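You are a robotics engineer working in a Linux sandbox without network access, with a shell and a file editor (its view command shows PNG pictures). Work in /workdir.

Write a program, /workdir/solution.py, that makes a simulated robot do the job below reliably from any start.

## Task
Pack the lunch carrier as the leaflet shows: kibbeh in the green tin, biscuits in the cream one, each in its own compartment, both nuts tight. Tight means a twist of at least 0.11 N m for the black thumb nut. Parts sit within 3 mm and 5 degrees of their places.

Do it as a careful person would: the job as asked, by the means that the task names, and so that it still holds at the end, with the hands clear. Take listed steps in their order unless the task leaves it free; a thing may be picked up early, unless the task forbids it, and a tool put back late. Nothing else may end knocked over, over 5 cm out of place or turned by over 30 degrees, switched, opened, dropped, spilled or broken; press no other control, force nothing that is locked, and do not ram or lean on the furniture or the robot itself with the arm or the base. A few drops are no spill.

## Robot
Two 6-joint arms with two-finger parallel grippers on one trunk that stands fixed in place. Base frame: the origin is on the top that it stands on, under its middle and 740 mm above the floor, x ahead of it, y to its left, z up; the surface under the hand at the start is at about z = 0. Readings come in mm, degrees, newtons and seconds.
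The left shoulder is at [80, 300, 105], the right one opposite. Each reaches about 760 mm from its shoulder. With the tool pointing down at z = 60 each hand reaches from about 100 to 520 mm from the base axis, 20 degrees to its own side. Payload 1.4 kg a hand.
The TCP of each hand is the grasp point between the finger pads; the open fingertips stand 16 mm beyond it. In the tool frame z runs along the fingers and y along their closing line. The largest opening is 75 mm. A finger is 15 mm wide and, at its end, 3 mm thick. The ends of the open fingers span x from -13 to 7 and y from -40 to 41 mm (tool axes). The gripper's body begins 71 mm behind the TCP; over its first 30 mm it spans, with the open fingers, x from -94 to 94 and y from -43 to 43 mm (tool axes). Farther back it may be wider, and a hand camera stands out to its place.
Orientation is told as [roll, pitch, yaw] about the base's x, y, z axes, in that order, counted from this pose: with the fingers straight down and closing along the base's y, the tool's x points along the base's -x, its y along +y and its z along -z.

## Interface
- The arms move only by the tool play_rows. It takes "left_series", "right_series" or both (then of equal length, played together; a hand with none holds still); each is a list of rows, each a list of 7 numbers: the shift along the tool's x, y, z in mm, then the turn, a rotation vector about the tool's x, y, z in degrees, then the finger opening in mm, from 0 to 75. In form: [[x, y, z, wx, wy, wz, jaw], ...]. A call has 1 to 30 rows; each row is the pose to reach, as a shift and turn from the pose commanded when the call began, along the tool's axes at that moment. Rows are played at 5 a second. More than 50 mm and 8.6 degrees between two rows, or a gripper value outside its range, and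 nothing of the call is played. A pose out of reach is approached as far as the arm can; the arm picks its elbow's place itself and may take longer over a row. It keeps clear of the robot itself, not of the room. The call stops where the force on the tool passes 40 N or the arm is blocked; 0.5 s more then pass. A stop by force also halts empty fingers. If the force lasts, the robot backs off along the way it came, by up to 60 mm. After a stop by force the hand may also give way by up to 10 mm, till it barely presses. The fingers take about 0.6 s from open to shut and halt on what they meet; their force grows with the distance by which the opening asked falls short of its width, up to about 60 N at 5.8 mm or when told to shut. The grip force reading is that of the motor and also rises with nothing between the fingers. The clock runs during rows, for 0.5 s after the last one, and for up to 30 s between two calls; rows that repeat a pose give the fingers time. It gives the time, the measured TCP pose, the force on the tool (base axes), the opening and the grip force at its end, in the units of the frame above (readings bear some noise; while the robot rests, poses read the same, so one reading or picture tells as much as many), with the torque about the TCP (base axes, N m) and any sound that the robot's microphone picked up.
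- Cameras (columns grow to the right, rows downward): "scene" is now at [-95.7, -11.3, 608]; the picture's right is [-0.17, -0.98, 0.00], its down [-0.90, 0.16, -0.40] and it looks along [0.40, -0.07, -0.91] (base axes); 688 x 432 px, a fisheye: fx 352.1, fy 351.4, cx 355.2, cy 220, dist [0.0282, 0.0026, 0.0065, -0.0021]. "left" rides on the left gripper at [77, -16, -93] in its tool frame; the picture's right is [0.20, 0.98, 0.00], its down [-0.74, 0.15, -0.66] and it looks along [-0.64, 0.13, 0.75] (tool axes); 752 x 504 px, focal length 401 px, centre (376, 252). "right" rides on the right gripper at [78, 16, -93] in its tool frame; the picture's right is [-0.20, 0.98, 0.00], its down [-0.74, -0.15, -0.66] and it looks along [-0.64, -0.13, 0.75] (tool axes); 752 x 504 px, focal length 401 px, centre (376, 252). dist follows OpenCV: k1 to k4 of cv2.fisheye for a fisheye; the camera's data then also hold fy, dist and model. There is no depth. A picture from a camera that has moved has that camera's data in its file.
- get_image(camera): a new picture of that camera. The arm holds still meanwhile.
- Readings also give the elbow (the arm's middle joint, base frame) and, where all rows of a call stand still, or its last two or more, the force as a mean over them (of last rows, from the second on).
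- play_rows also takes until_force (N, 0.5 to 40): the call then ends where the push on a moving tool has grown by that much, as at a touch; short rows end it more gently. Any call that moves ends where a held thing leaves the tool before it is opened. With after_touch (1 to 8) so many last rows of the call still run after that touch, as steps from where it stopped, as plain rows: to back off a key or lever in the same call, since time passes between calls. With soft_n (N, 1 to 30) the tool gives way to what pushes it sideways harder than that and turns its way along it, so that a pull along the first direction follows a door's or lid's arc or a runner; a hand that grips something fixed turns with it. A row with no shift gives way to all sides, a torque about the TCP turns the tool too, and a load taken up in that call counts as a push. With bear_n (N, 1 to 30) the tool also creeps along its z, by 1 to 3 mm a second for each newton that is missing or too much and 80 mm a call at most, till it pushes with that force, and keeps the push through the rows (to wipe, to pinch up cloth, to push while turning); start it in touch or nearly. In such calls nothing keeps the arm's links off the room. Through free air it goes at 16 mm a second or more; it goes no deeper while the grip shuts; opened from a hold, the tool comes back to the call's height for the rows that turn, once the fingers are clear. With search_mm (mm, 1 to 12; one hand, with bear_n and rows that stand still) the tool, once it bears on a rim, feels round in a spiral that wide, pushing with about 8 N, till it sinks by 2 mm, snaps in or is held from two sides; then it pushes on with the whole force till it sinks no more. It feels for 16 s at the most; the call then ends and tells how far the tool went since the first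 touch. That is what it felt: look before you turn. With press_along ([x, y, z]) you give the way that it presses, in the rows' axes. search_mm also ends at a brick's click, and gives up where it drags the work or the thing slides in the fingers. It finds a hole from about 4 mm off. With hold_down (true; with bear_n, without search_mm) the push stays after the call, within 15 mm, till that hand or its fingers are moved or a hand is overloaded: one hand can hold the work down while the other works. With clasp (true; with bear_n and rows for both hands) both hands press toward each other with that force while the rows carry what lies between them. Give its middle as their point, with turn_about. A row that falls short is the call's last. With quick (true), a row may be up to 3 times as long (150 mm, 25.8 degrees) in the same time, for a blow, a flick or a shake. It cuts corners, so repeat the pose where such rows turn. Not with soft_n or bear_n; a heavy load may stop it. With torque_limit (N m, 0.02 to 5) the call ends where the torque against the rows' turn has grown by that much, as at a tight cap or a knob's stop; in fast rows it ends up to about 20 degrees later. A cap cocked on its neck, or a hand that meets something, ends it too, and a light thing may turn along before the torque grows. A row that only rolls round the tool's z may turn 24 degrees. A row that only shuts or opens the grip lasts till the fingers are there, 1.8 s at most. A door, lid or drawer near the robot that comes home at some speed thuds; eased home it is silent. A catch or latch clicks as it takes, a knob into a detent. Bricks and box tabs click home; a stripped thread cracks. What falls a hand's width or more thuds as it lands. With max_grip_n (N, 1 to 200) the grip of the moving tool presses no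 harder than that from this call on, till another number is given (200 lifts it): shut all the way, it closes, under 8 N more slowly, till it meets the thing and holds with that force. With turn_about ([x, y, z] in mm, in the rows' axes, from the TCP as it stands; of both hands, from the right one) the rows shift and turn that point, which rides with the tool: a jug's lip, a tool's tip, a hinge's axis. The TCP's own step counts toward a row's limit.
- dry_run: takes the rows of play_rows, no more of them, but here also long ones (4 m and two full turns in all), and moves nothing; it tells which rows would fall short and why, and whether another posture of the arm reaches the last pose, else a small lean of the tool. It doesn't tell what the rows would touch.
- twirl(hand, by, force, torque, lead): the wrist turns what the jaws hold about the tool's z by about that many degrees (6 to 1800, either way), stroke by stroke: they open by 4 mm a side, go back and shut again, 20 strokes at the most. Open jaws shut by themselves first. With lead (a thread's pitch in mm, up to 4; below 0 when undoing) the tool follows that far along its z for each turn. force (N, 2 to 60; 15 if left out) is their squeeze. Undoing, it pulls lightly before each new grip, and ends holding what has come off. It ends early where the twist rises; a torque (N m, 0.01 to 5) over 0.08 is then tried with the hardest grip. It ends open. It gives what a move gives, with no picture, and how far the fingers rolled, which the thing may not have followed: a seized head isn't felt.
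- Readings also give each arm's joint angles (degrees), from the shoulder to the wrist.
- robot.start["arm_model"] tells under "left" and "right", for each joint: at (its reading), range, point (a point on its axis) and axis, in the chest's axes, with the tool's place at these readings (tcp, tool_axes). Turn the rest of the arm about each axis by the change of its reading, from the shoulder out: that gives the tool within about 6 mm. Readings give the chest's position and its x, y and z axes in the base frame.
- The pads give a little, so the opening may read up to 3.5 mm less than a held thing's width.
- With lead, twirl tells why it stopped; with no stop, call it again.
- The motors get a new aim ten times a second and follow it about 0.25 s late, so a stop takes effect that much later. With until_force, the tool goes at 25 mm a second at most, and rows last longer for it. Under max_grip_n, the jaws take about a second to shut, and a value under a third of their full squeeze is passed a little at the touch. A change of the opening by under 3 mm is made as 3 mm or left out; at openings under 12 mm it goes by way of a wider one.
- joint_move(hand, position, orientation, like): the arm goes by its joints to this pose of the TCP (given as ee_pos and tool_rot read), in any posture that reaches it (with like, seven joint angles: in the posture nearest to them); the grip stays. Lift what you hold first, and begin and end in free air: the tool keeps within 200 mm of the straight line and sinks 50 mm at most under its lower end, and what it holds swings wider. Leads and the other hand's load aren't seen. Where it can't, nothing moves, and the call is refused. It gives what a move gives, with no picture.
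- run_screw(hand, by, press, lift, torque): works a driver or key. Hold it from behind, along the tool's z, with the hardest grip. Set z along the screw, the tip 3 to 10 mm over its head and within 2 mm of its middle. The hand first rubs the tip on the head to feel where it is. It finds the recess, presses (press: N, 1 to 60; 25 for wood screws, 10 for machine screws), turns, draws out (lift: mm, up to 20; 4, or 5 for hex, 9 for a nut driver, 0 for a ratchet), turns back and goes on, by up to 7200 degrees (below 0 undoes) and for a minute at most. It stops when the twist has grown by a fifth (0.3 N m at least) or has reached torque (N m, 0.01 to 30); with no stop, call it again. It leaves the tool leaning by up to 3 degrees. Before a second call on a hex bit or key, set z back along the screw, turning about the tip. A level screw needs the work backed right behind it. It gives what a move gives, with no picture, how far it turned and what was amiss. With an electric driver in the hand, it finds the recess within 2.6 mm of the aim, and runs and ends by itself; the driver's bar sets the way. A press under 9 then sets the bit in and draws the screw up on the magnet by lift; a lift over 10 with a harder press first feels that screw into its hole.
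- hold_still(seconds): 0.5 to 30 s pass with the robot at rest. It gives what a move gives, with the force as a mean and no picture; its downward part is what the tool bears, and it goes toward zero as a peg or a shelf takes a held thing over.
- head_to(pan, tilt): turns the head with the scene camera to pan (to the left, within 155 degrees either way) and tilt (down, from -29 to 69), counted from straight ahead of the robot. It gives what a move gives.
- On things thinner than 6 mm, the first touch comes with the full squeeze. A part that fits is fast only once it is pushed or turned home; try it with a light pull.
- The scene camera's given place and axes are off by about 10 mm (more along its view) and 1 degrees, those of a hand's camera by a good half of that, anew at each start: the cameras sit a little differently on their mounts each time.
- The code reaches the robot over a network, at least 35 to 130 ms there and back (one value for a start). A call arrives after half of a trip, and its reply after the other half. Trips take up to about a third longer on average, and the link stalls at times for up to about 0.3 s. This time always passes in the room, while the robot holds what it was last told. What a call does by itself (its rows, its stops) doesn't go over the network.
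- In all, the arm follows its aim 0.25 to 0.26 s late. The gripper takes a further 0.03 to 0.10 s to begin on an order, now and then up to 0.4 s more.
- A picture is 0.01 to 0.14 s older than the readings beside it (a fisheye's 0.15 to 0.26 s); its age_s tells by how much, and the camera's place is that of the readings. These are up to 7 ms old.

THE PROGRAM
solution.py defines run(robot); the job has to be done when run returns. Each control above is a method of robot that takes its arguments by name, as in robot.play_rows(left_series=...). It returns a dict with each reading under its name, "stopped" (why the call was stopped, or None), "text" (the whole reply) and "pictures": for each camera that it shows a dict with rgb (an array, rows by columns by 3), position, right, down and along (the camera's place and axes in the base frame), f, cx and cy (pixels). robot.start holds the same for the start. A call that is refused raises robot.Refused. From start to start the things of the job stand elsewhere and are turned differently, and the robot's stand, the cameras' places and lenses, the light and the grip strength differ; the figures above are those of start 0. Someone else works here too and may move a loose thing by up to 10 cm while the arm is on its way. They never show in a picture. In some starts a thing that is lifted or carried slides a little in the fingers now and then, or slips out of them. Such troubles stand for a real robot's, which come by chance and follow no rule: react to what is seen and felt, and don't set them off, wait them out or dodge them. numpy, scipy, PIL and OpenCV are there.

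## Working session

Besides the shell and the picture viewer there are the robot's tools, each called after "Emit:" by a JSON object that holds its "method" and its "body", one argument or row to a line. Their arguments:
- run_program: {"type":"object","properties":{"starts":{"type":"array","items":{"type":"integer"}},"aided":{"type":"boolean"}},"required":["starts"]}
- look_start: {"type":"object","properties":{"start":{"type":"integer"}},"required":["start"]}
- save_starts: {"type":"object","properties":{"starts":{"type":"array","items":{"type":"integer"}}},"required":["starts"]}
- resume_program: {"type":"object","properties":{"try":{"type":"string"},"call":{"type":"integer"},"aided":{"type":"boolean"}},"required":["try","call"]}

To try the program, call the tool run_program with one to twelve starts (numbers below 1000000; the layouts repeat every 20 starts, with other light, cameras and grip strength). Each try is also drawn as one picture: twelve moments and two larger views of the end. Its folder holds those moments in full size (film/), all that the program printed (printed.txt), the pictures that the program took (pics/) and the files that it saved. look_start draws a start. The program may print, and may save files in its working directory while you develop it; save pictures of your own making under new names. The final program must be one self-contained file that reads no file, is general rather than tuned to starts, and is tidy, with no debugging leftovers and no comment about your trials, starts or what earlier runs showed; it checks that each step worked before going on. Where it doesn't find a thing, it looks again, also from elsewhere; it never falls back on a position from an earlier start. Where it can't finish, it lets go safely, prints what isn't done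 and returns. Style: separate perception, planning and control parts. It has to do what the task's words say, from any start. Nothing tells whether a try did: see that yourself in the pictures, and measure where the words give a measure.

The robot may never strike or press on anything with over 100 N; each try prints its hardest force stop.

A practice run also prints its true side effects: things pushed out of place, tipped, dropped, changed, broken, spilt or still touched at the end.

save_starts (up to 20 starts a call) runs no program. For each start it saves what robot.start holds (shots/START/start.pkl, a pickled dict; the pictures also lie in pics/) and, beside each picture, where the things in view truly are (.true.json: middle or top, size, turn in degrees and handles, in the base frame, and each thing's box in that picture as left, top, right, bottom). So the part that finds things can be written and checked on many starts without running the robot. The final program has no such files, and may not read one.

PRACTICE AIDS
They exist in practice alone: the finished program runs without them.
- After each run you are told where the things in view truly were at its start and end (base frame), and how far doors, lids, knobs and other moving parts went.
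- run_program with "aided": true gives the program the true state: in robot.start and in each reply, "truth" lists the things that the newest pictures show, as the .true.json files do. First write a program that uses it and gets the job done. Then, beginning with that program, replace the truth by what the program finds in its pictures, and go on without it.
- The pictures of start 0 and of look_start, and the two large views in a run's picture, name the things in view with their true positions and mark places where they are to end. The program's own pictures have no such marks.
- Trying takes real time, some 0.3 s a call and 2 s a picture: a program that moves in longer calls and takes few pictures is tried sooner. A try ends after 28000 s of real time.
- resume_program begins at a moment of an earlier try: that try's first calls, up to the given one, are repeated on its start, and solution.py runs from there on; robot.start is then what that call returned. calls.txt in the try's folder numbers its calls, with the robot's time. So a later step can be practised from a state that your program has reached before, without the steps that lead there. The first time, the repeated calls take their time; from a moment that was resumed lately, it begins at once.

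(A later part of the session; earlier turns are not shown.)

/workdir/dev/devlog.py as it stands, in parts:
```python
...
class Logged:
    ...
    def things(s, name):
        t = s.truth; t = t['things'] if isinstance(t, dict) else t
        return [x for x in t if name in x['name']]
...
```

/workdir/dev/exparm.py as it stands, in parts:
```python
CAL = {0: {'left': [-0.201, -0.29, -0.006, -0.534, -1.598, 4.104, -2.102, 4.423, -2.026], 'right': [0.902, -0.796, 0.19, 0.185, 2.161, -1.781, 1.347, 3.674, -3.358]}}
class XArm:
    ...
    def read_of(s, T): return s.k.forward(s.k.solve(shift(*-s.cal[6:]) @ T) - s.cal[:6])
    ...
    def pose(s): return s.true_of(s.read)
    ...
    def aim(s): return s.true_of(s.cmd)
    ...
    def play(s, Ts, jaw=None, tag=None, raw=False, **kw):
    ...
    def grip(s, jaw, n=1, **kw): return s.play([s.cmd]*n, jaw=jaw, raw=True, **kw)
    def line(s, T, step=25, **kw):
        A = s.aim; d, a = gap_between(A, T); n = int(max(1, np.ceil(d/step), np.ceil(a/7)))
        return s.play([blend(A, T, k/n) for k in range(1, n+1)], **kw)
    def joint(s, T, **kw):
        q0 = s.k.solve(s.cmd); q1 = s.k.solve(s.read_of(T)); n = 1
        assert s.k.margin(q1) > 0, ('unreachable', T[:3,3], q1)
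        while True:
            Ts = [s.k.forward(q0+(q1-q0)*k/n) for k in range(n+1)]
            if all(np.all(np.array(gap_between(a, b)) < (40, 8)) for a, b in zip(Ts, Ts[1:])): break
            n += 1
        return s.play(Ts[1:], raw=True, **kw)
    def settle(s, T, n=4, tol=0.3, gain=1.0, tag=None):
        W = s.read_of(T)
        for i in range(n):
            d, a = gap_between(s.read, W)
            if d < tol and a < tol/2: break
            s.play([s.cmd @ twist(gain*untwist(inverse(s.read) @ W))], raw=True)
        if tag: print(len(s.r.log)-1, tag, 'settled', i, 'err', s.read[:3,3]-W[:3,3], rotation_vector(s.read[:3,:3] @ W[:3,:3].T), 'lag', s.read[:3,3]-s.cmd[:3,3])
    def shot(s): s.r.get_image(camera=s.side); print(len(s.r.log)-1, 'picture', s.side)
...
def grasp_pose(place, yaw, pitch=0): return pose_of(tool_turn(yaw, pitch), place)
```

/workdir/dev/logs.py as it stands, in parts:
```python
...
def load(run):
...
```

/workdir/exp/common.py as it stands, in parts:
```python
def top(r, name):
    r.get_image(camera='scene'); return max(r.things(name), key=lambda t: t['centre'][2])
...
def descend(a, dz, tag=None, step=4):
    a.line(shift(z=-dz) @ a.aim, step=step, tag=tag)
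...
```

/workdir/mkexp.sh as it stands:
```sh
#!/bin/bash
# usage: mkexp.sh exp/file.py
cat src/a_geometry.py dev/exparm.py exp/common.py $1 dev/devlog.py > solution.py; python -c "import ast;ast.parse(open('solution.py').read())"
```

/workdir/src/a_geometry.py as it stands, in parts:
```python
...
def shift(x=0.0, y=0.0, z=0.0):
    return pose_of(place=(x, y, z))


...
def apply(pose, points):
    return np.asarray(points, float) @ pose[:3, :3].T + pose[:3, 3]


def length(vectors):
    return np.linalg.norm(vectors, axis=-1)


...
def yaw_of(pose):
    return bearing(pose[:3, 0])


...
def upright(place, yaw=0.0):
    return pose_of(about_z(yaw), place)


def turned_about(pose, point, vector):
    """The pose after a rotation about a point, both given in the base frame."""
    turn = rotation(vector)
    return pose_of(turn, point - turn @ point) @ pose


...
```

Emit:
{"method": "resume_program", "body": {
  "try": "015_start0",
  "call": 290,
  "aided": true
}}

```text
start 0: the program ran to its end; ended at 436 s after 115 calls; force stops 0; side effects: lunch nut is still touched; picture: runs/017_start0/film.png
truly, at the start (base frame, mm): lunch carrier frame middle [216.0, 31.0, 56.0], turned -1.0 degrees; enamel tin middle [256.0, 302.0, 28.0], turned 120.0 degrees; enamel tin middle [426.0, 300.0, 28.0], turned -90.0 degrees; kibbeh ball middle [154.0, -101.0, 13.0], turned -18.0 degrees; maamoul biscuit middle [237.0, -173.0, 21.0], turned -90.0 degrees; kibbeh ball middle [307.0, -108.0, 21.0], turned -90.0 degrees; maamoul biscuit middle [307.0, -173.0, 21.0], turned -90.0 degrees; kibbeh ball middle [400.0, 0.0, 13.0], turned 87.0 degrees; maamoul biscuit middle [401.0, -169.0, 21.0], turned -36.0 degrees; kibbeh ball middle [472.0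, 25.0, 13.0], turned -31.0 degrees; maamoul biscuit middle [419.0, 132.0, 13.0], turned -26.0 degrees; carrier lid middle [425.0, -293.0, 22.0], turned -90.0 degrees; carrying handle middle [315.0, -283.0, 35.0], turned -90.0 degrees; black thumb nut middle [252.0, -255.0, 18.0], turned 6.0 degrees; black thumb nut middle [205.0, -327.0, 18.0], turned -176.0 degrees; tin board middle [350.0, 300.0, 4.0], turned -90.0 degrees
truly, at the end (base frame, mm): lunch carrier frame middle [200.0, 37.0, 56.0], turned -3.0 degrees; enamel tin middle [200.0, 37.0, 28.0], turned -2.0 degrees; enamel tin middle [199.0, 37.0, 68.0], turned 178.0 degrees; kibbeh ball middle [154.0, -101.0, 13.0], turned -18.0 degrees; maamoul biscuit middle [237.0, -174.0, 21.0], turned -92.0 degrees; kibbeh ball middle [307.0, -108.0, 21.0], turned -90.0 degrees; maamoul biscuit middle [307.0, -173.0, 21.0], turned -90.0 degrees; kibbeh ball middle [472.0, 25.0, 13.0], turned -31.0 degrees; maamoul biscuit middle [419.0, 132.0, 13.0], turned -26.0 degrees; carrier lid middle [200.0, 36.0, 96.0], turned -8.0 degrees; carrying handle middle [198.0, 37.0, 119.0], turned -3.0 degrees; black thumb nut middle [122.0, 41.0, 110.0], turned -35.0 degrees; tin board middle [350.0, 300.0, 4.0], turned -90.0 degrees; yellow t-shirt middle [310.0, 567.0, 36.0], its own corners (two of the hem, then the upper outer ends) [[241.0, 573.0, 1.0], [304.0, 562.0, 1.0], [367.0, 506.0, 12.0], [251.0, 623.0, 4.0]], the middle of its top edge [396.0, 564.0, 2.0], 17% lying open; pastry board middle [345.0, -228.0, 4.0], turned -90.0 degrees; lunch carrier leaflet middle [615.0, 40.0, 133.0], turned -90.0 degrees
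9  1.1] [ 1.8  0.2 72. ] F [-0.5, -1.5, 0.7] M [-0.02, -0.03, -0.01] gap 21.8 0.0 stopped in row 3 (right hand): the held thing left the tool; the commanded pose is now the measured one
15 [ 1.4 -2.6 -1.4] -36 [-0.5, -1.5, 0.7] [-0.02, -0.03, -0.01] 0.0    nut [122.0, 40.0, 110.0] -33.0 0 frame [200.0, 37.0, 56.0] -3.0 0 handle [199.0, 36.0, 119.0] 0
-38.5 -38.3 [0.3, 3.2, 3.8] [-0.02, 0.04, 0.06] None    nut [122.0, 41.0, 110.0] -35.0 0 frame [200.0, 37.0, 56.0] -3.0 0 handle [198.0, 37.0, 119.0] 0
-41.0 -40.6 [0.6, -2.5, 0.0] [0.02, -0.03, 0.04] None    nut [122.0, 41.0, 110.0] -35.0 0 frame [200.0, 37.0, 56.0] -3.0 0 handle [198.0, 37.0, 119.0] 0
-43.5 -43.3 [0.6, -0.3, 1.6] [-0.08, -0.02, 0.01] None    nut [122.0, 41.0, 110.0] -35.0 0 frame [200.0, 37.0, 56.0] -3.0 0 handle [198.0, 37.0, 119.0] 0
-46.0 -45.8 [0.1, -3.4, -1.6] [-0.01, -0.02, 0.01] None    nut [122.0, 41.0, 110.0] -35.0 0 frame [200.0, 37.0, 56.0] -3.0 0 handle [198.0, 37.0, 119.0] 0
-48.5 -48.4 [0.0, 4.8, 5.3] [0.0, -0.01, 0.06] None    nut [122.0, 41.0, 110.0] -35.0 0 frame [200.0, 37.0, 56.0] -3.0 0 handle [198.0, 37.0, 119.0] 0
-51.0 -50.6 [-0.4, -0.8, 2.8] [0.0, -0.01, 0.03] None    nut [122.0, 41.0, 110.0] -35.0 0 frame [200.0, 37.0, 56.0] -3.0 0 handle [198.0, 37.0, 119.0] 0
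-53.5 -53.3 [-0.9, -3.4, 2.2] [0.03, 0.01, 0.07] None    nut [122.0, 41.0, 110.0] -35.0 0 frame [200.0, 37.0, 56.0] -3.0 0 handle [198.0, 37.0, 119.0] 0
-56.0 -55.7 [0.2, 0.8, 4.9] [-0.04, -0.02, 0.04] None    nut [122.0, 41.0, 110.0] -35.0 0 frame [200.0, 37.0, 56.0] -3.0 0 handle [198.0, 37.0, 119.0] 0
-58.5 -58.3 [-0.6, -4.6, -1.7] [0.01, -0.02, 0.07] None    nut [122.0, 41.0, 110.0] -35.0 0 frame [200.0, 37.0, 56.0] -3.0 0 handle [198.0, 37.0, 119.0] 0
-61.0 -60.7 [-0.3, 1.0, 4.6] [-0.02, 0.01, 0.01] None    nut [122.0, 41.0, 110.0] -35.0 0 frame [200.0, 37.0, 56.0] -3.0 0 handle [198.0, 37.0, 119.0] 0
-63.5 -63.3 [-0.5, -3.0, 0.5] [0.03, -0.01, 0.04] None    nut [122.0, 41.0, 110.0] -35.0 0 frame [200.0, 37.0, 56.0] -3.0 0 handle [198.0, 37.0, 119.0] 0
-66.0 -65.7 [-0.6, -1.3, 2.2] [0.03, -0.03, 0.01] None    nut [122.0, 41.0, 110.0] -35.0 0 frame [200.0, 37.0, 56.0] -3.0 0 handle [198.0, 37.0, 119.0] 0
-68.5 -68.3 [-0.6, -0.4, 2.1] [0.07, -0.02, 0.0] None    nut [122.0, 41.0, 110.0] -35.0 0 frame [200.0, 37.0, 56.0] -3.0 0 handle [198.0, 37.0, 119.0] 0
-71.0 -70.9 [-0.3, -4.0, -0.4] [0.04, 0.02, 0.07] None    nut [122.0, 41.0, 110.0] -35.0 0 frame [200.0, 37.0, 56.0] -3.0 0 handle [198.0, 37.0, 119.0] 0
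```

```bash
cd /workdir; cut -c1-190 runs/017_start0/printed.txt | head -24; python - <<'EOF'
import sys; sys.path.insert(0,'dev'); import logs
L=logs.load('017')
for i in range(5,14):
    o=L[i]['out']
    if 'right_ee_pos' in o: print(i,o['right_ee_pos'],o['right_tool_rot'],o['right_joint angles'],o['right_finger_gap'],o['right_force'])
EOF
```

```text
1 step r at [138.7  29.7 138.7] lag [ 0.7  0.1 -0.1] [ 0.2 -0.  -0.1] F [0.4, 0.3, 1.0] M [-0.03, 0.03, 0.01] gap 24.9 59.7 
2 step r at [137.4  30.4 136.5] lag [-0.6  0.8 -0.7] [0.3 0.3 0. ] F [-0.1, 0.5, -0.9] M [0.09, -0.04, 0.06] gap 24.9 60.4 
3 step r at [137.2  30.7 136.2] lag [-0.8  1.1  0.5] [0.3 0.3 0. ] F [-0.1, 0.2, 2.3] M [0.09, -0.02, 0.01] gap 24.9 60.1 
4 step r at [137.5  30.5 135.9] lag [-0.5  0.9  1.7] [0.5 0.3 0. ] F [-1.2, -1.4, 2.6] M [-0.33, 0.02, 0.02] gap 24.9 60.3 
5 step r at [137.5  30.7 135.8] lag [-0.5  1.2  3.1] [0.5 0.3 0. ] F [0.7, 3.1, 8.1] M [-0.16, 0.07, -0.02] gap 24.9 59.5 
   nut [136.0, 33.0, 113.0] 86.0 0 frame [214.0, 31.0, 56.0] -1.0 0 handle [215.0, 31.0, 119.0] 0
0 [-0.5 -0.3 -0.6] -108 [-2.0, -5.5, -0.4] [0.05, -0.02, 0.06] 27.2    nut [136.0, 34.0, 113.0] 1.0 0 frame [214.0, 31.0, 56.0] -2.0 0 handle [215.0, 31.0, 119.0] 0
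1 [-0.9 -0.1 -0.6] -107 [-0.8, -6.0, -0.3] [0.12, 0.18, 0.06] 28.6    nut [136.0, 34.0, 113.0] -87.0 0 frame [214.0, 31.0, 56.0] -2.0 0 handle [214.0, 31.0, 119.0] 0
2 [-1.   0.3 -1.4] -107 [-1.9, -4.7, -1.2] [0.07, 0.13, 0.08] 29.1    nut [135.0, 34.0, 113.0] -173.0 0 frame [213.0, 32.0, 56.0] -2.0 0 handle [214.0, 31.0, 119.0] 0
3 [-1.5  1.1 -1.6] -108 [-1.0, -2.5, -0.8] [0.05, 0.02, 0.1] 28.5    nut [134.0, 36.0, 112.0] 99.0 0 frame [212.0, 32.0, 56.0] -3.0 0 handle [213.0, 32.0, 119.0] 0
4 [-2.9 -0.9 -1.4] -108 [0.4, 6.2, 2.1] [-0.09, 0.16, 0.05] 34.2    nut [134.0, 36.0, 112.0] 12.0 0 frame [212.0, 32.0, 56.0] -2.0 0 handle [212.0, 32.0, 119.0] 0
5 [-3.3 -1.4 -1.5] -108 [0.0, 1.5, 0.2] [0.12, 0.1, 0.07] 28.9    nut [133.0, 35.0, 112.0] -75.0 0 frame [211.0, 32.0, 56.0] -2.0 0 handle [212.0, 32.0, 119.0] 0
6 [-4.  -1.  -1.2] -108 [-0.7, 0.6, 1.6] [-0.05, -0.02, 0.07] 28.7    nut [133.0, 36.0, 112.0] -160.0 0 frame [211.0, 33.0, 56.0] -2.0 0 handle [211.0, 32.0, 119.0] 0
7 [-4.6 -0.2 -1.3] -108 [-1.6, -0.4, 0.2] [0.02, -0.22, 0.01] 28.8    nut [132.0, 37.0, 112.0] 114.0 0 frame [210.0, 33.0, 56.0] -3.0 0 handle [210.0, 32.0, 119.0] 0
8 [-5.8 -1.4 -2.4] -108 [-3.4, -0.7, 0.2] [0.07, -0.16, 0.04] 23.9    nut [131.0, 37.0, 111.0] 27.0 0 frame [209.0, 33.0, 56.0] -3.0 0 handle [210.0, 32.0, 119.0] 0
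9 [-6.5 -1.5 -1.6] -108 [-1.5, 3.6, -0.1] [0.05, 0.08, 0.07] 29.0    nut [130.0, 38.0, 112.0] -60.0 0 frame [208.0, 34.0, 56.0] -3.0 0 handle [209.0, 33.0, 119.0] 0
10 [-7.8 -1.9 -1.5] -108 [-4.9, -4.7, -2.7] [0.04, -0.02, 0.08] 29.2    nut [129.0, 39.0, 112.0] -145.0 1 frame [207.0, 34.0, 57.0] -3.0 1 handle [208.0, 33.0, 120.0] 1
11 [-9.7 -0.9 -1.3] -108 [-4.2, 5.9, 5.2] [-0.12, -0.36, 0.13] 30.0    nut [128.0, 42.0, 113.0] 131.0 1 frame [205.0, 36.0, 57.0] -5.0 1 handle [205.0, 35.0, 120.0] 1
12 [-12.5  -5.6  -0.8] -108 [-4.4, 2.9, 3.3] [-0.03, 0.03, 0.09] 14.1    nut [126.0, 41.0, 112.0] 52.0 1 frame [203.0, 36.0, 57.0] -4.0 1 handle [204.0, 35.0, 120.0] 1
13 [ -5.8 -14.6   0.5] -107 [-1.7, -3.2, 2.4] [0.05, 0.07, 0.06] 0.4    nut [124.0, 41.0, 110.0] 55.0 0 frame [202.0, 36.0, 56.0] -3.0 0 handle [201.0, 36.0, 119.0] 0
14 [-13.   -6.5  -0.1] -108 [-5.5, -3.8, -0.7] [0.0, 0.01, 0.06] 12.3    nut [125.0, 41.0, 113.0] -38.0 1 frame [202.0, 37.0, 57.0] -3.0 1 handle [202.0, 36.0, 120.0] 1
85  r at [138.9  28.1 133.9] lag [ 1.4 -4.9  1.1] [ 1.8  0.2 72. ] F [-0.5, -1.5, 0.7] M [-0.02, -0.03, -0.01] gap 21.8 0.0 stopped in row 3 (right hand): the held thing left the tool; the c
15 [ 1.4 -2.6 -1.4] -36 [-0.5, -1.5, 0.7] [-0.02, -0.03, -0.01] 0.0    nut [122.0, 40.0, 110.0] -33.0 0 frame [200.0, 37.0, 56.0] -3.0 0 handle [199.0, 36.0, 119.0] 0
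-38.5 -38.3 [0.3, 3.2, 3.8] [-0.02, 0.04, 0.06] None    nut [122.0, 41.0, 110.0] -35.0 0 frame [200.0, 37.0, 56.0] -3.0 0 handle [198.0, 37.0, 119.0] 0
5 [134.2, 29.1, 135.2] [2.3, -0.9, 87.6] [77.4, 24.2, 0.0, 72.7, 82.7, 87.6, -10.2] 24.9 [0.7, 3.1, 8.1]
7 [134.9, 30.2, 133.8] [2.2, 0.0, 87.6] [77.5, 25.4, 0.0, 71.4, 83.7, 87.9, -10.1] 35.8 [-0.1, -2.6, -0.9]
8 [135.7, 27.3, 133.1] [1.4, -1.7, 151.3] [82.9, 18.0, 0.0, 81.6, 81.1, 87.9, -68.5] 35.8 [-0.3, -2.6, -0.8]
9 [135.5, 27.3, 133.4] [1.2, -1.9, 156.4] [83.1, 17.0, 0.0, 82.7, 80.8, 87.8, -73.3] 24.8 [0.7, 3.1, 1.5]
10 [133.9, 29.4, 134.5] [2.5, 1.4, 69.8] [75.4, 26.0, 0.0, 70.7, 84.5, 87.4, 5.5] 24.6 [-2.0, -5.5, -0.4]
12 [134.1, 29.9, 134.3] [2.3, 1.0, 69.5] [75.4, 25.7, 0.0, 71.0, 84.0, 87.6, 5.9] 35.6 [-0.6, 2.0, -0.1]
13 [134.7, 27.5, 133.2] [1.2, -1.9, 157.2] [83.3, 17.0, 0.0, 82.9, 80.8, 87.9, -73.9] 35.6 [0.2, -4.2, -1.5]
```

```bash
cd /workdir
cat > exp/e13.py <<'EOF'
def experiment(r):
    R = XArm(r, 'right', CAL[0]['right'], jaw=36)
    for c, y0, kw in [((138,32), 160, {}), ((138,32), 160, dict(torque_limit=.12)), ((260,-170), 80, {}), ((260,-170), 80, dict(torque_limit=.12)), ((260,-170), 80, dict(quick=True))]:
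        at = lambda yaw: grasp_pose([*c, 138], yaw); R.joint(at(y0)); R.cmd = R.read.copy(); print(c, kw)
        for k in range(5):
            R.play([at(y) for y in np.arange(y0-8, y0-91, -8)], **kw); a = R.read[:3,3]-R.cmd[:3,3]
            R.play([at(y) for y in np.arange(y0-80, y0+1, 8)]); print(a, R.read[:3,3]-R.cmd[:3,3], end=' | ')
        print()
EOF
./mkexp.sh exp/e13.py
```

```text
(no output)
```

Emit:
{"method": "run_program", "body": {
  "starts": [0],
  "aided": true
}}

```text
start 0: the program ran to its end; ended at 148 s after 55 calls; force stops 0; side effects: none; picture: runs/018_start0/film.png
truly, at the start (base frame, mm): lunch carrier frame middle [216.0, 31.0, 56.0], turned -1.0 degrees; enamel tin middle [256.0, 302.0, 28.0], turned 120.0 degrees; enamel tin middle [426.0, 300.0, 28.0], turned -90.0 degrees; kibbeh ball middle [154.0, -101.0, 13.0], turned -18.0 degrees; maamoul biscuit middle [237.0, -173.0, 21.0], turned -90.0 degrees; kibbeh ball middle [307.0, -108.0, 21.0], turned -90.0 degrees; maamoul biscuit middle [307.0, -173.0, 21.0], turned -90.0 degrees; kibbeh ball middle [400.0, 0.0, 13.0], turned 87.0 degrees; maamoul biscuit middle [401.0, -169.0, 21.0], turned -36.0 degrees; kibbeh ball middle [472.0, 25.0, 13.0], turned -31.0 degrees; maamoul biscuit middle [419.0, 132.0, 13.0], turned -26.0 degrees; carrier lid middle [425.0, -293.0, 22.0], turned -90.0 degrees; carrying handle middle [315.0, -283.0, 35.0], turned -90.0 degrees; black thumb nut middle [252.0, -255.0, 18.0], turned 6.0 degrees; black thumb nut middle [205.0, -327.0, 18.0], turned -176.0 degrees; tin board middle [350.0, 300.0, 4.0], turned -90.0 degrees
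truly, at the end (base frame, mm): lunch carrier frame middle [216.0, 31.0, 56.0], turned -1.0 degrees; enamel tin middle [256.0, 302.0, 28.0], turned 120.0 degrees; enamel tin middle [426.0, 300.0, 28.0], turned -90.0 degrees; kibbeh ball middle [154.0, -101.0, 13.0], turned -18.0 degrees; maamoul biscuit middle [237.0, -173.0, 21.0], turned -90.0 degrees; kibbeh ball middle [307.0, -108.0, 21.0], turned -90.0 degrees; maamoul biscuit middle [307.0, -173.0, 21.0], turned -90.0 degrees; kibbeh ball middle [400.0, 0.0, 13.0], turned 87.0 degrees; maamoul biscuit middle [401.0, -169.0, 21.0], turned -36.0 degrees; kibbeh ball middle [472.0, 25.0, 13.0], turned -31.0 degrees; maamoul biscuit middle [419.0, 132.0, 13.0], turned -26.0 degrees; carrier lid middle [425.0, -293.0, 22.0], turned -90.0 degrees; carrying handle middle [315.0, -283.0, 35.0], turned -90.0 degrees; black thumb nut middle [252.0, -255.0, 18.0], turned 6.0 degrees; black thumb nut middle [205.0, -327.0, 18.0], turned -176.0 degrees; tin board middle [350.0, 300.0, 4.0], turned -90.0 degrees
(138, 32) {}
[ 0.3  0.4 -1.3] [ 0.3  0.8 -0.6] | [0.6 1.2 0.2] [-0.9  1.  -0.6] | [-0.2  2.  -1. ] [ 0.5  0.8 -0.6] | [-0.3  0.6 -0.3] [-0.6  0.6 -0.5] | [-0.5  1.4 -1. ] [-0.8  1.2 -0.7] | 
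(138, 32) {'torque_limit': 0.12}
[ 0.3 -0.5 -0.7] [ 0.5 -0.4  0.6] | [-0.1 -0.7 -0.5] [ 1.8 -0.6 -0.3] | [ 0.1 -0.5 -0.8] [ 0.6 -1.  -0.7] | [ 0.6 -1.3 -0.9] [ 1.1 -0.5 -0.2] | [-0.1 -1.6  0.6] [ 0.2 -0.5  0. ] | 
(260, -170) {}
[-1.9 -0.4 -0.7] [-1.6  0.5 -1.6] | [-0.3  0.2 -0.7] [-1.6 -0.  -1.1] | [-1.5 -1.2 -1.5] [-1.4  0.4 -2.2] | [-1.5 -0.  -1.4] [-1.8  1.5 -1.6] | [-1.   0.4 -1.5] [-2.4 -0.1 -1.5] | 
(260, -170) {'torque_limit': 0.12}
[ 1.4  0.3 -0.8] [1.  0.6 0.3] | [ 1.2  0.8 -0.6] [1.1 0.7 0.6] | [ 0.7  0.3 -0.4] [1.1 1.2 0.2] | [-0.1  0.1 -0.5] [0.2 0.8 0.1] | [ 0.5  0.3 -0.6] [1.2 1.1 0.8] | 
(260, -170) {'quick': True}
[ 0.8 -0.  -1. ] [ 1.4 -0.2  0.3] | [ 0.4 -0.8 -0.4] [-0.7 -0.5 -1.1] | [ 0.1 -1.5 -0.2] [ 0.9 -0.4 -0.3] | [ 0.1  0.2 -1.4] [ 0.4 -0.7 -0.3] | [-0.3 -0.1 -0.3] [-0.2 -0.1 -1.5] |
```

```bash
cd /workdir; python - <<'EOF'
import sys; sys.path.insert(0,'dev'); import logs, numpy as np
L=logs.load('017')
for i in list(range(8,36))+list(range(58,70)):
    o=L[i]['out']
    if 'right_ee_pos' in o: print(i,len(L[i]['kw']['right_series']),o['right_ee_pos'],o['right_tool_rot'],o['right_finger_gap'],o['right_force'],o['time_s'], [k for k in o if not k.startswith(('left','right_','chest','head','time','text','stopped','pict','truth','right joints'))])
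EOF
```

```text
8 8 [135.7, 27.3, 133.1] [1.4, -1.7, 151.3] 35.8 [-0.3, -2.6, -0.8] 287.0 []
9 1 [135.5, 27.3, 133.4] [1.2, -1.9, 156.4] 24.8 [0.7, 3.1, 1.5] 287.8 []
10 11 [133.9, 29.4, 134.5] [2.5, 1.4, 69.8] 24.6 [-2.0, -5.5, -0.4] 291.3 []
12 1 [134.1, 29.9, 134.3] [2.3, 1.0, 69.5] 35.6 [-0.6, 2.0, -0.1] 292.3 []
13 11 [134.7, 27.5, 133.2] [1.2, -1.9, 157.2] 35.6 [0.2, -4.2, -1.5] 295.1 []
14 1 [135.6, 28.0, 133.3] [1.1, -1.9, 157.3] 24.8 [0.6, 0.8, 0.5] 296.0 []
15 11 [133.5, 29.6, 134.5] [2.3, 0.9, 70.1] 24.6 [-0.8, -6.0, -0.3] 298.8 []
17 1 [134.1, 30.5, 134.8] [2.1, 0.9, 69.7] 35.6 [-0.9, -1.4, -0.8] 299.8 []
18 11 [134.8, 27.2, 132.3] [1.2, -1.8, 157.3] 35.6 [0.1, 3.6, 0.5] 302.5 []
19 1 [135.1, 27.7, 132.5] [1.2, -1.8, 157.3] 25.1 [0.1, -3.0, 0.1] 303.5 []
20 11 [133.4, 30.0, 133.7] [2.5, 1.1, 69.9] 24.9 [-1.9, -4.7, -1.2] 307.0 []
22 1 [134.1, 30.0, 134.2] [2.5, 1.1, 69.6] 35.8 [-0.5, -0.7, -0.9] 308.0 []
23 11 [134.3, 26.8, 132.2] [1.3, -1.9, 157.3] 35.8 [-0.6, -3.7, -1.8] 310.8 []
24 1 [134.8, 27.6, 132.3] [1.0, -1.9, 157.2] 25.1 [0.7, 4.8, 0.8] 311.7 []
25 11 [132.9, 30.8, 133.6] [2.6, 0.9, 69.3] 25.1 [-1.0, -2.5, -0.8] 315.7 []
27 1 [134.2, 30.8, 133.7] [2.5, 0.8, 69.1] 36.0 [-1.2, -2.0, 0.0] 316.7 []
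28 11 [135.6, 27.4, 131.7] [1.2, -1.8, 157.2] 36.0 [0.3, 0.7, -0.6] 319.4 []
29 1 [136.3, 28.5, 132.4] [1.1, -1.9, 157.4] 25.1 [0.2, -1.1, 0.8] 320.4 []
30 11 [131.5, 28.8, 133.8] [2.6, 1.0, 69.4] 25.1 [0.4, 6.2, 2.1] 324.3 []
32 1 [132.8, 29.1, 134.1] [2.5, 1.1, 69.4] 36.1 [-0.8, -2.6, -1.0] 325.3 []
33 11 [134.4, 26.9, 131.7] [1.2, -1.9, 157.4] 36.1 [0.2, -3.6, -1.6] 328.1 []
34 1 [135.0, 27.6, 132.2] [0.8, -2.0, 157.2] 25.1 [0.6, 3.8, 2.4] 329.0 []
35 11 [131.1, 28.3, 133.7] [2.6, 1.1, 69.8] 25.1 [0.0, 1.5, 0.2] 332.6 []
58 11 [135.0, 26.0, 131.3] [1.1, -1.8, 157.4] 35.6 [1.2, 3.0, 1.1] 372.4 []
59 1 [135.4, 27.4, 131.0] [1.0, -1.8, 157.3] 24.8 [1.0, 0.9, 0.3] 373.4 []
60 11 [126.6, 27.9, 133.9] [3.9, 1.7, 69.4] 24.8 [-4.9, -4.7, -2.7] 377.3 []
62 1 [129.6, 27.8, 133.9] [3.2, 1.6, 69.3] 35.8 [-1.2, -2.0, -0.5] 378.4 []
63 11 [134.6, 26.4, 130.5] [1.2, -1.7, 157.3] 35.8 [1.0, 3.7, 1.0] 381.1 []
64 1 [135.1, 28.1, 130.8] [0.8, -1.8, 157.6] 24.9 [0.4, 3.3, 3.1] 382.1 []
65 11 [124.7, 28.9, 134.1] [4.3, 1.7, 69.3] 24.9 [-4.2, 5.9, 5.2] 386.8 []
67 1 [127.7, 28.7, 133.6] [3.8, 1.5, 69.0] 36.0 [-2.7, 2.9, 2.5] 388.0 []
68 11 [136.3, 26.4, 130.6] [1.2, -1.9, 157.3] 35.8 [1.1, 4.1, 0.8] 390.9 []
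69 1 [136.9, 28.1, 130.9] [0.6, -1.9, 157.3] 23.7 [0.9, 3.9, 3.4] 391.8 []
```

```bash
cd /workdir; cat > exp/e14.py <<'EOF'
def nut(r, show=True):
    t = top(r, 'nut'); F = r.things('frame')[0]; H = r.things('handle')[0]
    if show: print(' n', *t['centre'], t['yaw'], 'f', *F['centre'][:2], F['yaw'], F['tilt'], 'h', H['centre'][2], H['tilt'])
    return np.array(t['centre'])
def experiment(r):
    R = XArm(r, 'right', CAL[0]['right'], jaw=0)
    descend(R, 12.5, None, 2); n = nut(r); z = 134.0
    at = lambda yaw, z: grasp_pose([n[0]+.3, n[1]-2, z], yaw)
    R.play([at(90, z)], jaw=36); R.play([at(y, z) for y in np.arange(98, 151, 8)])
    for k in range(30):
        R.play([at(150, z)], jaw=22)
        o = R.play([at(y, z-(150-y)/360) for y in np.arange(142, 61, -8)], torque_limit=0.12); print(k, o['right_force'], o['right_moment'][2], o['time_s'], end=' '); n = nut(r)
        if o['stopped']: break
        z -= 88/360; R.play([at(62, z)], jaw=36); R.play([at(y, z) for y in np.arange(86, 151, 22)]+[at(150, z)], quick=True)
    R.shot(); R.grip(36); R.joint(at(150, z)); R.shot(); R.grip(0)
    for k in range(12):
        o = R.play([turned_about(R.aim, R.aim[:3,3], [0,0,-2.5])]*3); print(round(yaw_of(R.aim)-yaw_of(R.pose),1), o['right_force'], o['right_moment'][2], o.get('heard', ''), end=' '); nut(r)
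    R.grip(36); nut(r)
EOF
./mkexp.sh exp/e14.py
```

```text
(no output)
```

Emit:
{"method": "resume_program", "body": {
  "try": "015_start0",
  "call": 290,
  "aided": true
}}

```text
start 0: the program ran to its end; ended at 506 s after 185 calls; force stops 0; side effects: none; picture: runs/019_start0/film.png
truly, at the start (base frame, mm): lunch carrier frame middle [216.0, 31.0, 56.0], turned -1.0 degrees; enamel tin middle [256.0, 302.0, 28.0], turned 120.0 degrees; enamel tin middle [426.0, 300.0, 28.0], turned -90.0 degrees; kibbeh ball middle [154.0, -101.0, 13.0], turned -18.0 degrees; maamoul biscuit middle [237.0, -173.0, 21.0], turned -90.0 degrees; kibbeh ball middle [307.0, -108.0, 21.0], turned -90.0 degrees; maamoul biscuit middle [307.0, -173.0, 21.0], turned -90.0 degrees; kibbeh ball middle [400.0, 0.0, 13.0], turned 87.0 degrees; maamoul biscuit middle [401.0, -169.0, 21.0], turned -36.0 degrees; kibbeh ball middle [472.0, 25.0, 13.0], turned -31.0 degrees; maamoul biscuit middle [419.0, 132.0, 13.0], turned -26.0 degrees; carrier lid middle [425.0, -293.0, 22.0], turned -90.0 degrees; carrying handle middle [315.0, -283.0, 35.0], turned -90.0 degrees; black thumb nut middle [252.0, -255.0, 18.0], turned 6.0 degrees; black thumb nut middle [205.0, -327.0, 18.0], turned -176.0 degrees; tin board middle [350.0, 300.0, 4.0], turned -90.0 degrees
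truly, at the end (base frame, mm): lunch carrier frame middle [190.0, 37.0, 56.0], turned -13.0 degrees; enamel tin middle [191.0, 37.0, 28.0], turned -12.0 degrees; enamel tin middle [190.0, 36.0, 68.0], turned 168.0 degrees; kibbeh ball middle [154.0, -101.0, 13.0], turned -18.0 degrees; maamoul biscuit middle [237.0, -174.0, 21.0], turned -92.0 degrees; kibbeh ball middle [472.0, 25.0, 13.0], turned -31.0 degrees; maamoul biscuit middle [419.0, 132.0, 13.0], turned -26.0 degrees; carrier lid middle [190.0, 35.0, 96.0], turned -18.0 degrees; carrying handle middle [187.0, 37.0, 126.0], turned -12.0 degrees; black thumb nut middle [114.0, 54.0, 106.0], turned -27.0 degrees; tin board middle [350.0, 300.0, 4.0], turned -90.0 degrees; yellow t-shirt middle [310.0, 567.0, 36.0], its own corners (two of the hem, then the upper outer ends) [[241.0, 573.0, 1.0], [304.0, 562.0, 1.0], [367.0, 506.0, 12.0], [251.0, 623.0, 4.0]], the middle of its top edge [396.0, 564.0, 2.0], 17% lying open; pastry board middle [345.0, -228.0, 4.0], turned -90.0 degrees; lunch carrier leaflet middle [615.0, 40.0, 133.0], turned -90.0 degrees
0.04 382.8  n 130.0 43.0 110.0 -134.0 f 207.0 35.0 -6.0 0 h 119.0 0
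15 [1.4, 1.3, 0.2] 0.07 390.3  n 129.0 43.0 110.0 139.0 f 207.0 35.0 -6.0 0 h 119.0 0
16 [-1.1, 1.9, 0.8] 0.09 397.6  n 128.0 44.0 109.0 51.0 f 206.0 36.0 -6.0 0 h 119.0 0
17 [-0.3, -3.1, -0.3] 0.08 404.1  n 127.0 46.0 109.0 -37.0 f 204.0 36.0 -7.0 0 h 119.0 0
18 [-0.4, -5.8, -2.8] 0.01 410.9  n 126.0 48.0 109.0 -125.0 f 203.0 35.0 -9.0 0 h 119.0 0
19 [-0.5, -7.1, 0.7] 0.06 417.3  n 124.0 49.0 109.0 148.0 f 201.0 34.0 -11.0 0 h 119.0 0
20 [1.6, 4.6, 1.2] 0.06 423.9  n 124.0 49.0 108.0 61.0 f 200.0 34.0 -11.0 0 h 119.0 0
21 [1.2, 2.2, 1.3] -0.01 430.8  n 123.0 50.0 108.0 -26.0 f 199.0 34.0 -12.0 0 h 119.0 0
22 [1.5, 3.7, 1.2] 0.08 437.1  n 122.0 50.0 108.0 -113.0 f 199.0 34.0 -12.0 0 h 119.0 0
23 [0.4, -1.6, 0.3] 0.06 444.2  n 121.0 50.0 108.0 160.0 f 198.0 35.0 -11.0 0 h 119.0 0
24 [-0.7, -1.5, -1.3] 0.05 451.4  n 121.0 50.0 107.0 75.0 f 198.0 35.0 -11.0 0 h 119.0 0
25 [2.2, 7.1, 3.5] 0.07 458.3  n 120.0 50.0 107.0 -12.0 f 197.0 35.0 -11.0 0 h 120.0 1
26 [0.3, -6.6, -3.6] 0.05 465.6  n 119.0 51.0 107.0 -99.0 f 195.0 36.0 -11.0 0 h 122.0 3
27 [-0.7, -4.8, -3.6] 0.05 472.4  n 118.0 51.0 107.0 176.0 f 195.0 35.0 -11.0 0 h 123.0 4
28 [1.2, 3.6, 1.5] 0.07 478.3  n 118.0 51.0 106.0 88.0 f 194.0 35.0 -12.0 0 h 125.0 6
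29 [0.4, 2.3, 0.2] 0.03 485.2  n 117.0 52.0 106.0 2.0 f 193.0 35.0 -12.0 0 h 126.0 7
155 picture right
158 picture right
-1.0 [0.1, 0.0, 0.0] 0.07   n 116.0 52.0 106.0 0.0 f 192.0 36.0 -12.0 0 h 126.0 7
-0.3 [0.4, 2.5, -0.2] 0.02   n 116.0 52.0 106.0 -3.0 f 192.0 36.0 -12.0 0 h 126.0 7
-0.6 [-1.0, -3.4, -0.2] 0.02   n 115.0 54.0 106.0 -5.0 f 191.0 36.0 -13.0 0 h 126.0 7
-0.5 [-0.6, -2.5, 0.0] 0.01   n 115.0 54.0 106.0 -8.0 f 191.0 36.0 -13.0 0 h 126.0 7
-0.4 [0.3, -2.4, 0.1] 0.04   n 115.0 55.0 106.0 -10.0 f 191.0 37.0 -13.0 0 h 126.0 7
-0.7 [0.0, -2.5, -0.7] 0.07   n 115.0 55.0 106.0 -12.0 f 191.0 37.0 -13.0 0 h 126.0 7
-1.0 [0.1, -1.8, 0.0] 0.04   n 115.0 55.0 106.0 -15.0 f 191.0 37.0 -13.0 0 h 126.0 7
-0.9 [-0.5, 3.3, 2.2] 0.03   n 115.0 54.0 106.0 -17.0 f 191.0 37.0 -13.0 0 h 126.0 7
-0.8 [-0.2, -2.9, 0.3] 0.0   n 114.0 54.0 106.0 -20.0 f 190.0 37.0 -13.0 0 h 126.0 7
-0.8 [-0.7, -3.0, -0.2] 0.02   n 114.0 54.0 106.0 -22.0 f 190.0 37.0 -13.0 0 h 126.0 7
-0.6 [-0.9, -1.3, 0.6] 0.04   n 114.0 54.0 106.0 -25.0 f 190.0 37.0 -13.0 0 h 126.0 7
-0.7 [-0.4, -3.5, -0.7] 0.05   n 114.0 54.0 106.0 -27.0 f 190.0 37.0 -13.0 0 h 126.0 7
 n 114.0 54.0 106.0 -27.0 f 190.0 37.0 -13.0 0 h 126.0 7
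```

```bash
cd /workdir
python - <<'EOF'
import sys; sys.path.insert(0,'dev'); import logs, numpy as np
L=logs.load('019')
print([(i+290,L[i]['out']['time_s'],L[i]['out'].get('right_finger_gap')) for i in range(112,120) if 'time_s' in L[i]['out']])
EOF
cat > exp/e15.py <<'EOF'
def nut(r, near, show=True):
    r.get_image(camera='scene'); t = min(r.things('nut'), key=lambda t: length(np.array(t['centre'][:2])-near[:2])); F = r.things('frame')[0]; H = r.things('handle')[0]
    if show: print(' n', *t['centre'], t['yaw'], 'f', *F['centre'][:2], F['yaw'], F['tilt'], 'h', H['centre'][2], H['tilt'])
    return np.array(t['centre'])
def experiment(r):
    R = XArm(r, 'right', CAL[0]['right'], jaw=36)
    R.line(shift(z=18) @ R.aim); R.joint(grasp_pose([150,-30,175], 70, 20)); R.joint(grasp_pose([240,-200,175], 0, 15)); R.jaw = 45
    G = grasp_pose([205,-327,8+19+2], 0, 15); R.joint(shift(z=50) @ G); R.line(shift(z=15) @ G); R.settle(shift(z=15) @ G, 2); R.line(G, step=8); R.grip(0, tag='nut'); R.line(shift(z=60) @ G); R.shot()
    r.get_image(camera='scene'); F = r.things('frame')[0]; p = apply(upright(F['centre'], F['yaw']), [78,0,0]); p[2] = 0
    R.joint(grasp_pose([260,-150,170], 40, 15)); R.joint(grasp_pose(p+[0,0,150], 55, 15))
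    for i in range(2):
        n = nut(r, p); P = shift(*(p+[0,0,124.5]-n)) @ R.pose; R.line(P); R.settle(P, 2)
    R.shot(); off = R.pose[:3,3]-nut(r, p); print(off)
    descend(R, 12, 'on', 2); n = nut(r, p); home = n.copy()
    for k in range(30):
        at = lambda yaw, c: grasp_pose(c+off, yaw, 15)
        R.grip(36); R.play([at(y, n) for y in np.arange(-23 if k else 55, 98, 20)]+[at(97, n)], quick=True); R.grip(22)
        o = R.play([at(y, n+(97-y)/120*(np.r_[home[:2]-n[:2], -.33])) for y in np.arange(89, -24, -8)], torque_limit=0.1)
        print(k, o['right_force'], o['right_moment'][2], o['time_s'], end=' '); n = nut(r, n)
        if o['stopped'] or n[2] < 107.5: break
    R.shot()
EOF
./mkexp.sh exp/e15.py
```

```text
[(403, 431.6, 36.0), (404, 432.9, 36.0), (405, 433.9, 25.1), (406, 437.1, 25.1), (408, 438.4, 36.0), (409, 439.7, 36.0)]
```

Emit:
{"method": "resume_program", "body": {
  "try": "019_start0",
  "call": 408,
  "aided": true
}}

```text
start 0: the program ran to its end; ended at 445 s after 6 calls; force stops 0; side effects: none; picture: runs/020_start0/film.png
truly, at the start (base frame, mm): lunch carrier frame middle [216.0, 31.0, 56.0], turned -1.0 degrees; enamel tin middle [256.0, 302.0, 28.0], turned 120.0 degrees; enamel tin middle [426.0, 300.0, 28.0], turned -90.0 degrees; kibbeh ball middle [154.0, -101.0, 13.0], turned -18.0 degrees; maamoul biscuit middle [237.0, -173.0, 21.0], turned -90.0 degrees; kibbeh ball middle [307.0, -108.0, 21.0], turned -90.0 degrees; maamoul biscuit middle [307.0, -173.0, 21.0], turned -90.0 degrees; kibbeh ball middle [400.0, 0.0, 13.0], turned 87.0 degrees; maamoul biscuit middle [401.0, -169.0, 21.0], turned -36.0 degrees; kibbeh ball middle [472.0, 25.0, 13.0], turned -31.0 degrees; maamoul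 biscuit middle [419.0, 132.0, 13.0], turned -26.0 degrees; carrier lid middle [425.0, -293.0, 22.0], turned -90.0 degrees; carrying handle middle [315.0, -283.0, 35.0], turned -90.0 degrees; black thumb nut middle [252.0, -255.0, 18.0], turned 6.0 degrees; black thumb nut middle [205.0, -327.0, 18.0], turned -176.0 degrees; tin board middle [350.0, 300.0, 4.0], turned -90.0 degrees
truly, at the end (base frame, mm): lunch carrier frame middle [199.0, 34.0, 56.0], turned -12.0 degrees; enamel tin middle [199.0, 34.0, 28.0], turned -11.0 degrees; enamel tin middle [198.0, 34.0, 68.0], turned 169.0 degrees; kibbeh ball middle [154.0, -101.0, 13.0], turned -18.0 degrees; maamoul biscuit middle [237.0, -174.0, 21.0], turned -92.0 degrees; kibbeh ball middle [307.0, -108.0, 21.0], turned -90.0 degrees; maamoul biscuit middle [307.0, -173.0, 21.0], turned -90.0 degrees; kibbeh ball middle [400.0, 0.0, 13.0], turned 87.0 degrees; maamoul biscuit middle [402.0, -170.0, 21.0], turned -35.0 degrees; kibbeh ball middle [472.0, 25.0, 13.0], turned -31.0 degrees; maamoul biscuit middle [419.0, 132.0, 13.0], turned -26.0 degrees; carrier lid middle [198.0, 33.0, 96.0], turned -17.0 degrees; carrying handle middle [198.0, 33.0, 119.0], turned -12.0 degrees; black thumb nut middle [123.0, 50.0, 108.0], turned -113.0 degrees; black thumb nut middle [205.0, -327.0, 18.0], turned -176.0 degrees; pastry board middle [345.0, -228.0, 4.0], turned -90.0 degrees
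4  r at [ 211.  -315.3   96. ] lag [ 5.9 11.7 16.9] [-0.1  0.5 -0.3] F [1.5, -0.6, 1.6] M [-0.02, 0.01, -0.01] gap 44.9 0.1  right hand out of reach, approached as far as the arm can: row 5 (row 5: the arm would meet the robot's body; short by 20.0 mm and 1.0 degrees)
5  r at [ 211.  -315.3   96. ] lag [ 6.2 11.6 51.9] [-0.1  0.5 -0.3] F [0.0, 0.8, 1.0] M [0.01, 0.02, -0.02] gap 44.9 0.0  right hand out of reach, approached as far as the arm can: row 1 (row 1: the arm would meet the robot's body; short by 19.0 mm and 0.0 degrees)
Traceback (most recent call last):
  File "solution.py", line 298, in run
    try: experiment(r)
         ~~~~~~~~~~^^^
  File "solution.py", line 257, in experiment
    G = grasp_pose([205,-327,8+19+2], 0, 15); R.joint(shift(z=50) @ G); R.line(shift(z=15) @ G); R.settle(shift(z=15) @ G, 2); R.line(G, step=8); R.grip(0, tag='nut'); R.line(shift(z=60) @ G); R.shot()
                                                                                                 ~~~~~~~~^^^^^^^^^^^^^^^^^^^^
  File "solution.py", line 222, in settle
    s.play([s.cmd @ twist(gain*untwist(inverse(s.read) @ W))], raw=True)
    ~~~~~~^^^^^^^^^^^^^^^^^^^^^^^^^^^^^^^^^^^^^^^^^^^^^^^^^^^^^^^^^^^^^^
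  File "solution.py", line 200, in play
    o = s.r.play_rows(**{s.side+'_series': rows}, **kw); s.take(o); s.cmd = Ts[i:i+30][-1].copy()
  File "solution.py", line 285, in call
    try: o = f(**kw)
             ~^^^^^^
Refused: row 1 steps farther than a row can; nothing moved
```

```bash
cd /workdir; sed -i 's/G = grasp_pose(\[205,-327,8+19+2\], 0, 15)/G = grasp_pose([205,-327,8+19+2], -85, 15)/' exp/e15.py; ./mkexp.sh exp/e15.py
```

```text
(no output)
```

Emit:
{"method": "resume_program", "body": {
  "try": "019_start0",
  "call": 408,
  "aided": true
}}

```text
start 0: the program ran to its end; ended at 471 s after 32 calls; force stops 0; side effects: none; picture: runs/021_start0/film.png
truly, at the start (base frame, mm): lunch carrier frame middle [216.0, 31.0, 56.0], turned -1.0 degrees; enamel tin middle [256.0, 302.0, 28.0], turned 120.0 degrees; enamel tin middle [426.0, 300.0, 28.0], turned -90.0 degrees; kibbeh ball middle [154.0, -101.0, 13.0], turned -18.0 degrees; maamoul biscuit middle [237.0, -173.0, 21.0], turned -90.0 degrees; kibbeh ball middle [307.0, -108.0, 21.0], turned -90.0 degrees; maamoul biscuit middle [307.0, -173.0, 21.0], turned -90.0 degrees; kibbeh ball middle [400.0, 0.0, 13.0], turned 87.0 degrees; maamoul biscuit middle [401.0, -169.0, 21.0], turned -36.0 degrees; kibbeh ball middle [472.0, 25.0, 13.0], turned -31.0 degrees; maamoul biscuit middle [419.0, 132.0, 13.0], turned -26.0 degrees; carrier lid middle [425.0, -293.0, 22.0], turned -90.0 degrees; carrying handle middle [315.0, -283.0, 35.0], turned -90.0 degrees; black thumb nut middle [252.0, -255.0, 18.0], turned 6.0 degrees; black thumb nut middle [205.0, -327.0, 18.0], turned -176.0 degrees; tin board middle [350.0, 300.0, 4.0], turned -90.0 degrees
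truly, at the end (base frame, mm): lunch carrier frame middle [199.0, 34.0, 56.0], turned -12.0 degrees; enamel tin middle [199.0, 34.0, 28.0], turned -11.0 degrees; enamel tin middle [198.0, 34.0, 68.0], turned 169.0 degrees; kibbeh ball middle [154.0, -101.0, 13.0], turned -18.0 degrees; maamoul biscuit middle [237.0, -174.0, 21.0], turned -92.0 degrees; kibbeh ball middle [307.0, -108.0, 21.0], turned -90.0 degrees; maamoul biscuit middle [307.0, -173.0, 21.0], turned -90.0 degrees; kibbeh ball middle [400.0, 0.0, 13.0], turned 87.0 degrees; maamoul biscuit middle [402.0, -170.0, 21.0], turned -35.0 degrees; kibbeh ball middle [472.0, 25.0, 13.0], turned -31.0 degrees; maamoul biscuit middle [419.0, 132.0, 13.0], turned -26.0 degrees; carrier lid middle [199.0, 33.0, 96.0], turned -17.0 degrees; carrying handle middle [199.0, 33.0, 119.0], turned -12.0 degrees; black thumb nut middle [123.0, 50.0, 108.0], turned -113.0 degrees; black thumb nut middle [290.0, -17.0, 10.0], turned 78.0 degrees; tin board middle [350.0, 300.0, 4.0], turned -90.0 degrees
9 nut r at [ 202.9 -328.4   32.6] lag [-2.  -1.4  3.7] [-0.1 -0.5 -0.3] F [0.4, -1.8, 1.7] M [0.03, 0.03, 0.01] gap 25.1 60.1 
11 picture right
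 n 273.0 17.0 132.0 -36.0 f 199.0 34.0 -12.0 0 h 119.0 0
 n 277.0 18.0 123.0 -36.0 f 199.0 34.0 -12.0 0 h 119.0 0
23 picture right
 n 276.0 17.0 124.0 -36.0 f 199.0 34.0 -12.0 0 h 119.0 0
[-0.4  0.5 20.3]
25 on r at [275.   15.8 139.9] lag [-0.1 -2.6  9.4] [ 0.2 -0.9 -0.3] F [0.4, -0.2, 15.4] M [-0.07, 0.02, 0.0] gap 25.1 59.9 
 n 276.0 15.0 121.0 -36.0 f 199.0 34.0 -12.0 0 h 119.0 0
0 [-1.4, -2.0, -1.9] 0.02 470.9  n 290.0 -17.0 10.0 78.0 f 199.0 34.0 -12.0 0 h 119.0 0
32 picture right
```

```bash
cd /workdir
cat >> exp/common.py <<'EOF'
def creep(a, T, dz, step=2.5, gain=0.7):
    for k in range(1, int(round(dz/step))+1):
        W0 = a.read_of(shift(z=-(k-1)*step) @ T); W = a.read_of(shift(z=-k*step) @ T)
        e = W0[:3,3]-a.read[:3,3]; e[2] = 0
        a.play([shift(*(gain*e + W[:3,3]-W0[:3,3])) @ a.cmd], raw=True); print(a.read[:3,3]-W[:3,3], end='')
    print()
EOF
python - <<'EOF'
s=open('/workdir/exp/e15.py').read()
s=s.replace("p+[0,0,124.5]-n","p+[0,0,131]-n").replace("descend(R, 12, 'on', 2); n = nut(r, p); home = n.copy()","creep(R, grasp_pose(p+[0,0,131]+off, 55, 15), 17.5); n = nut(r, p); home = n.copy(); assert n[2] < 116")
open('/workdir/exp/e15.py','w').write(s)
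EOF
./mkexp.sh exp/e15.py
```

```text
(no output)
```

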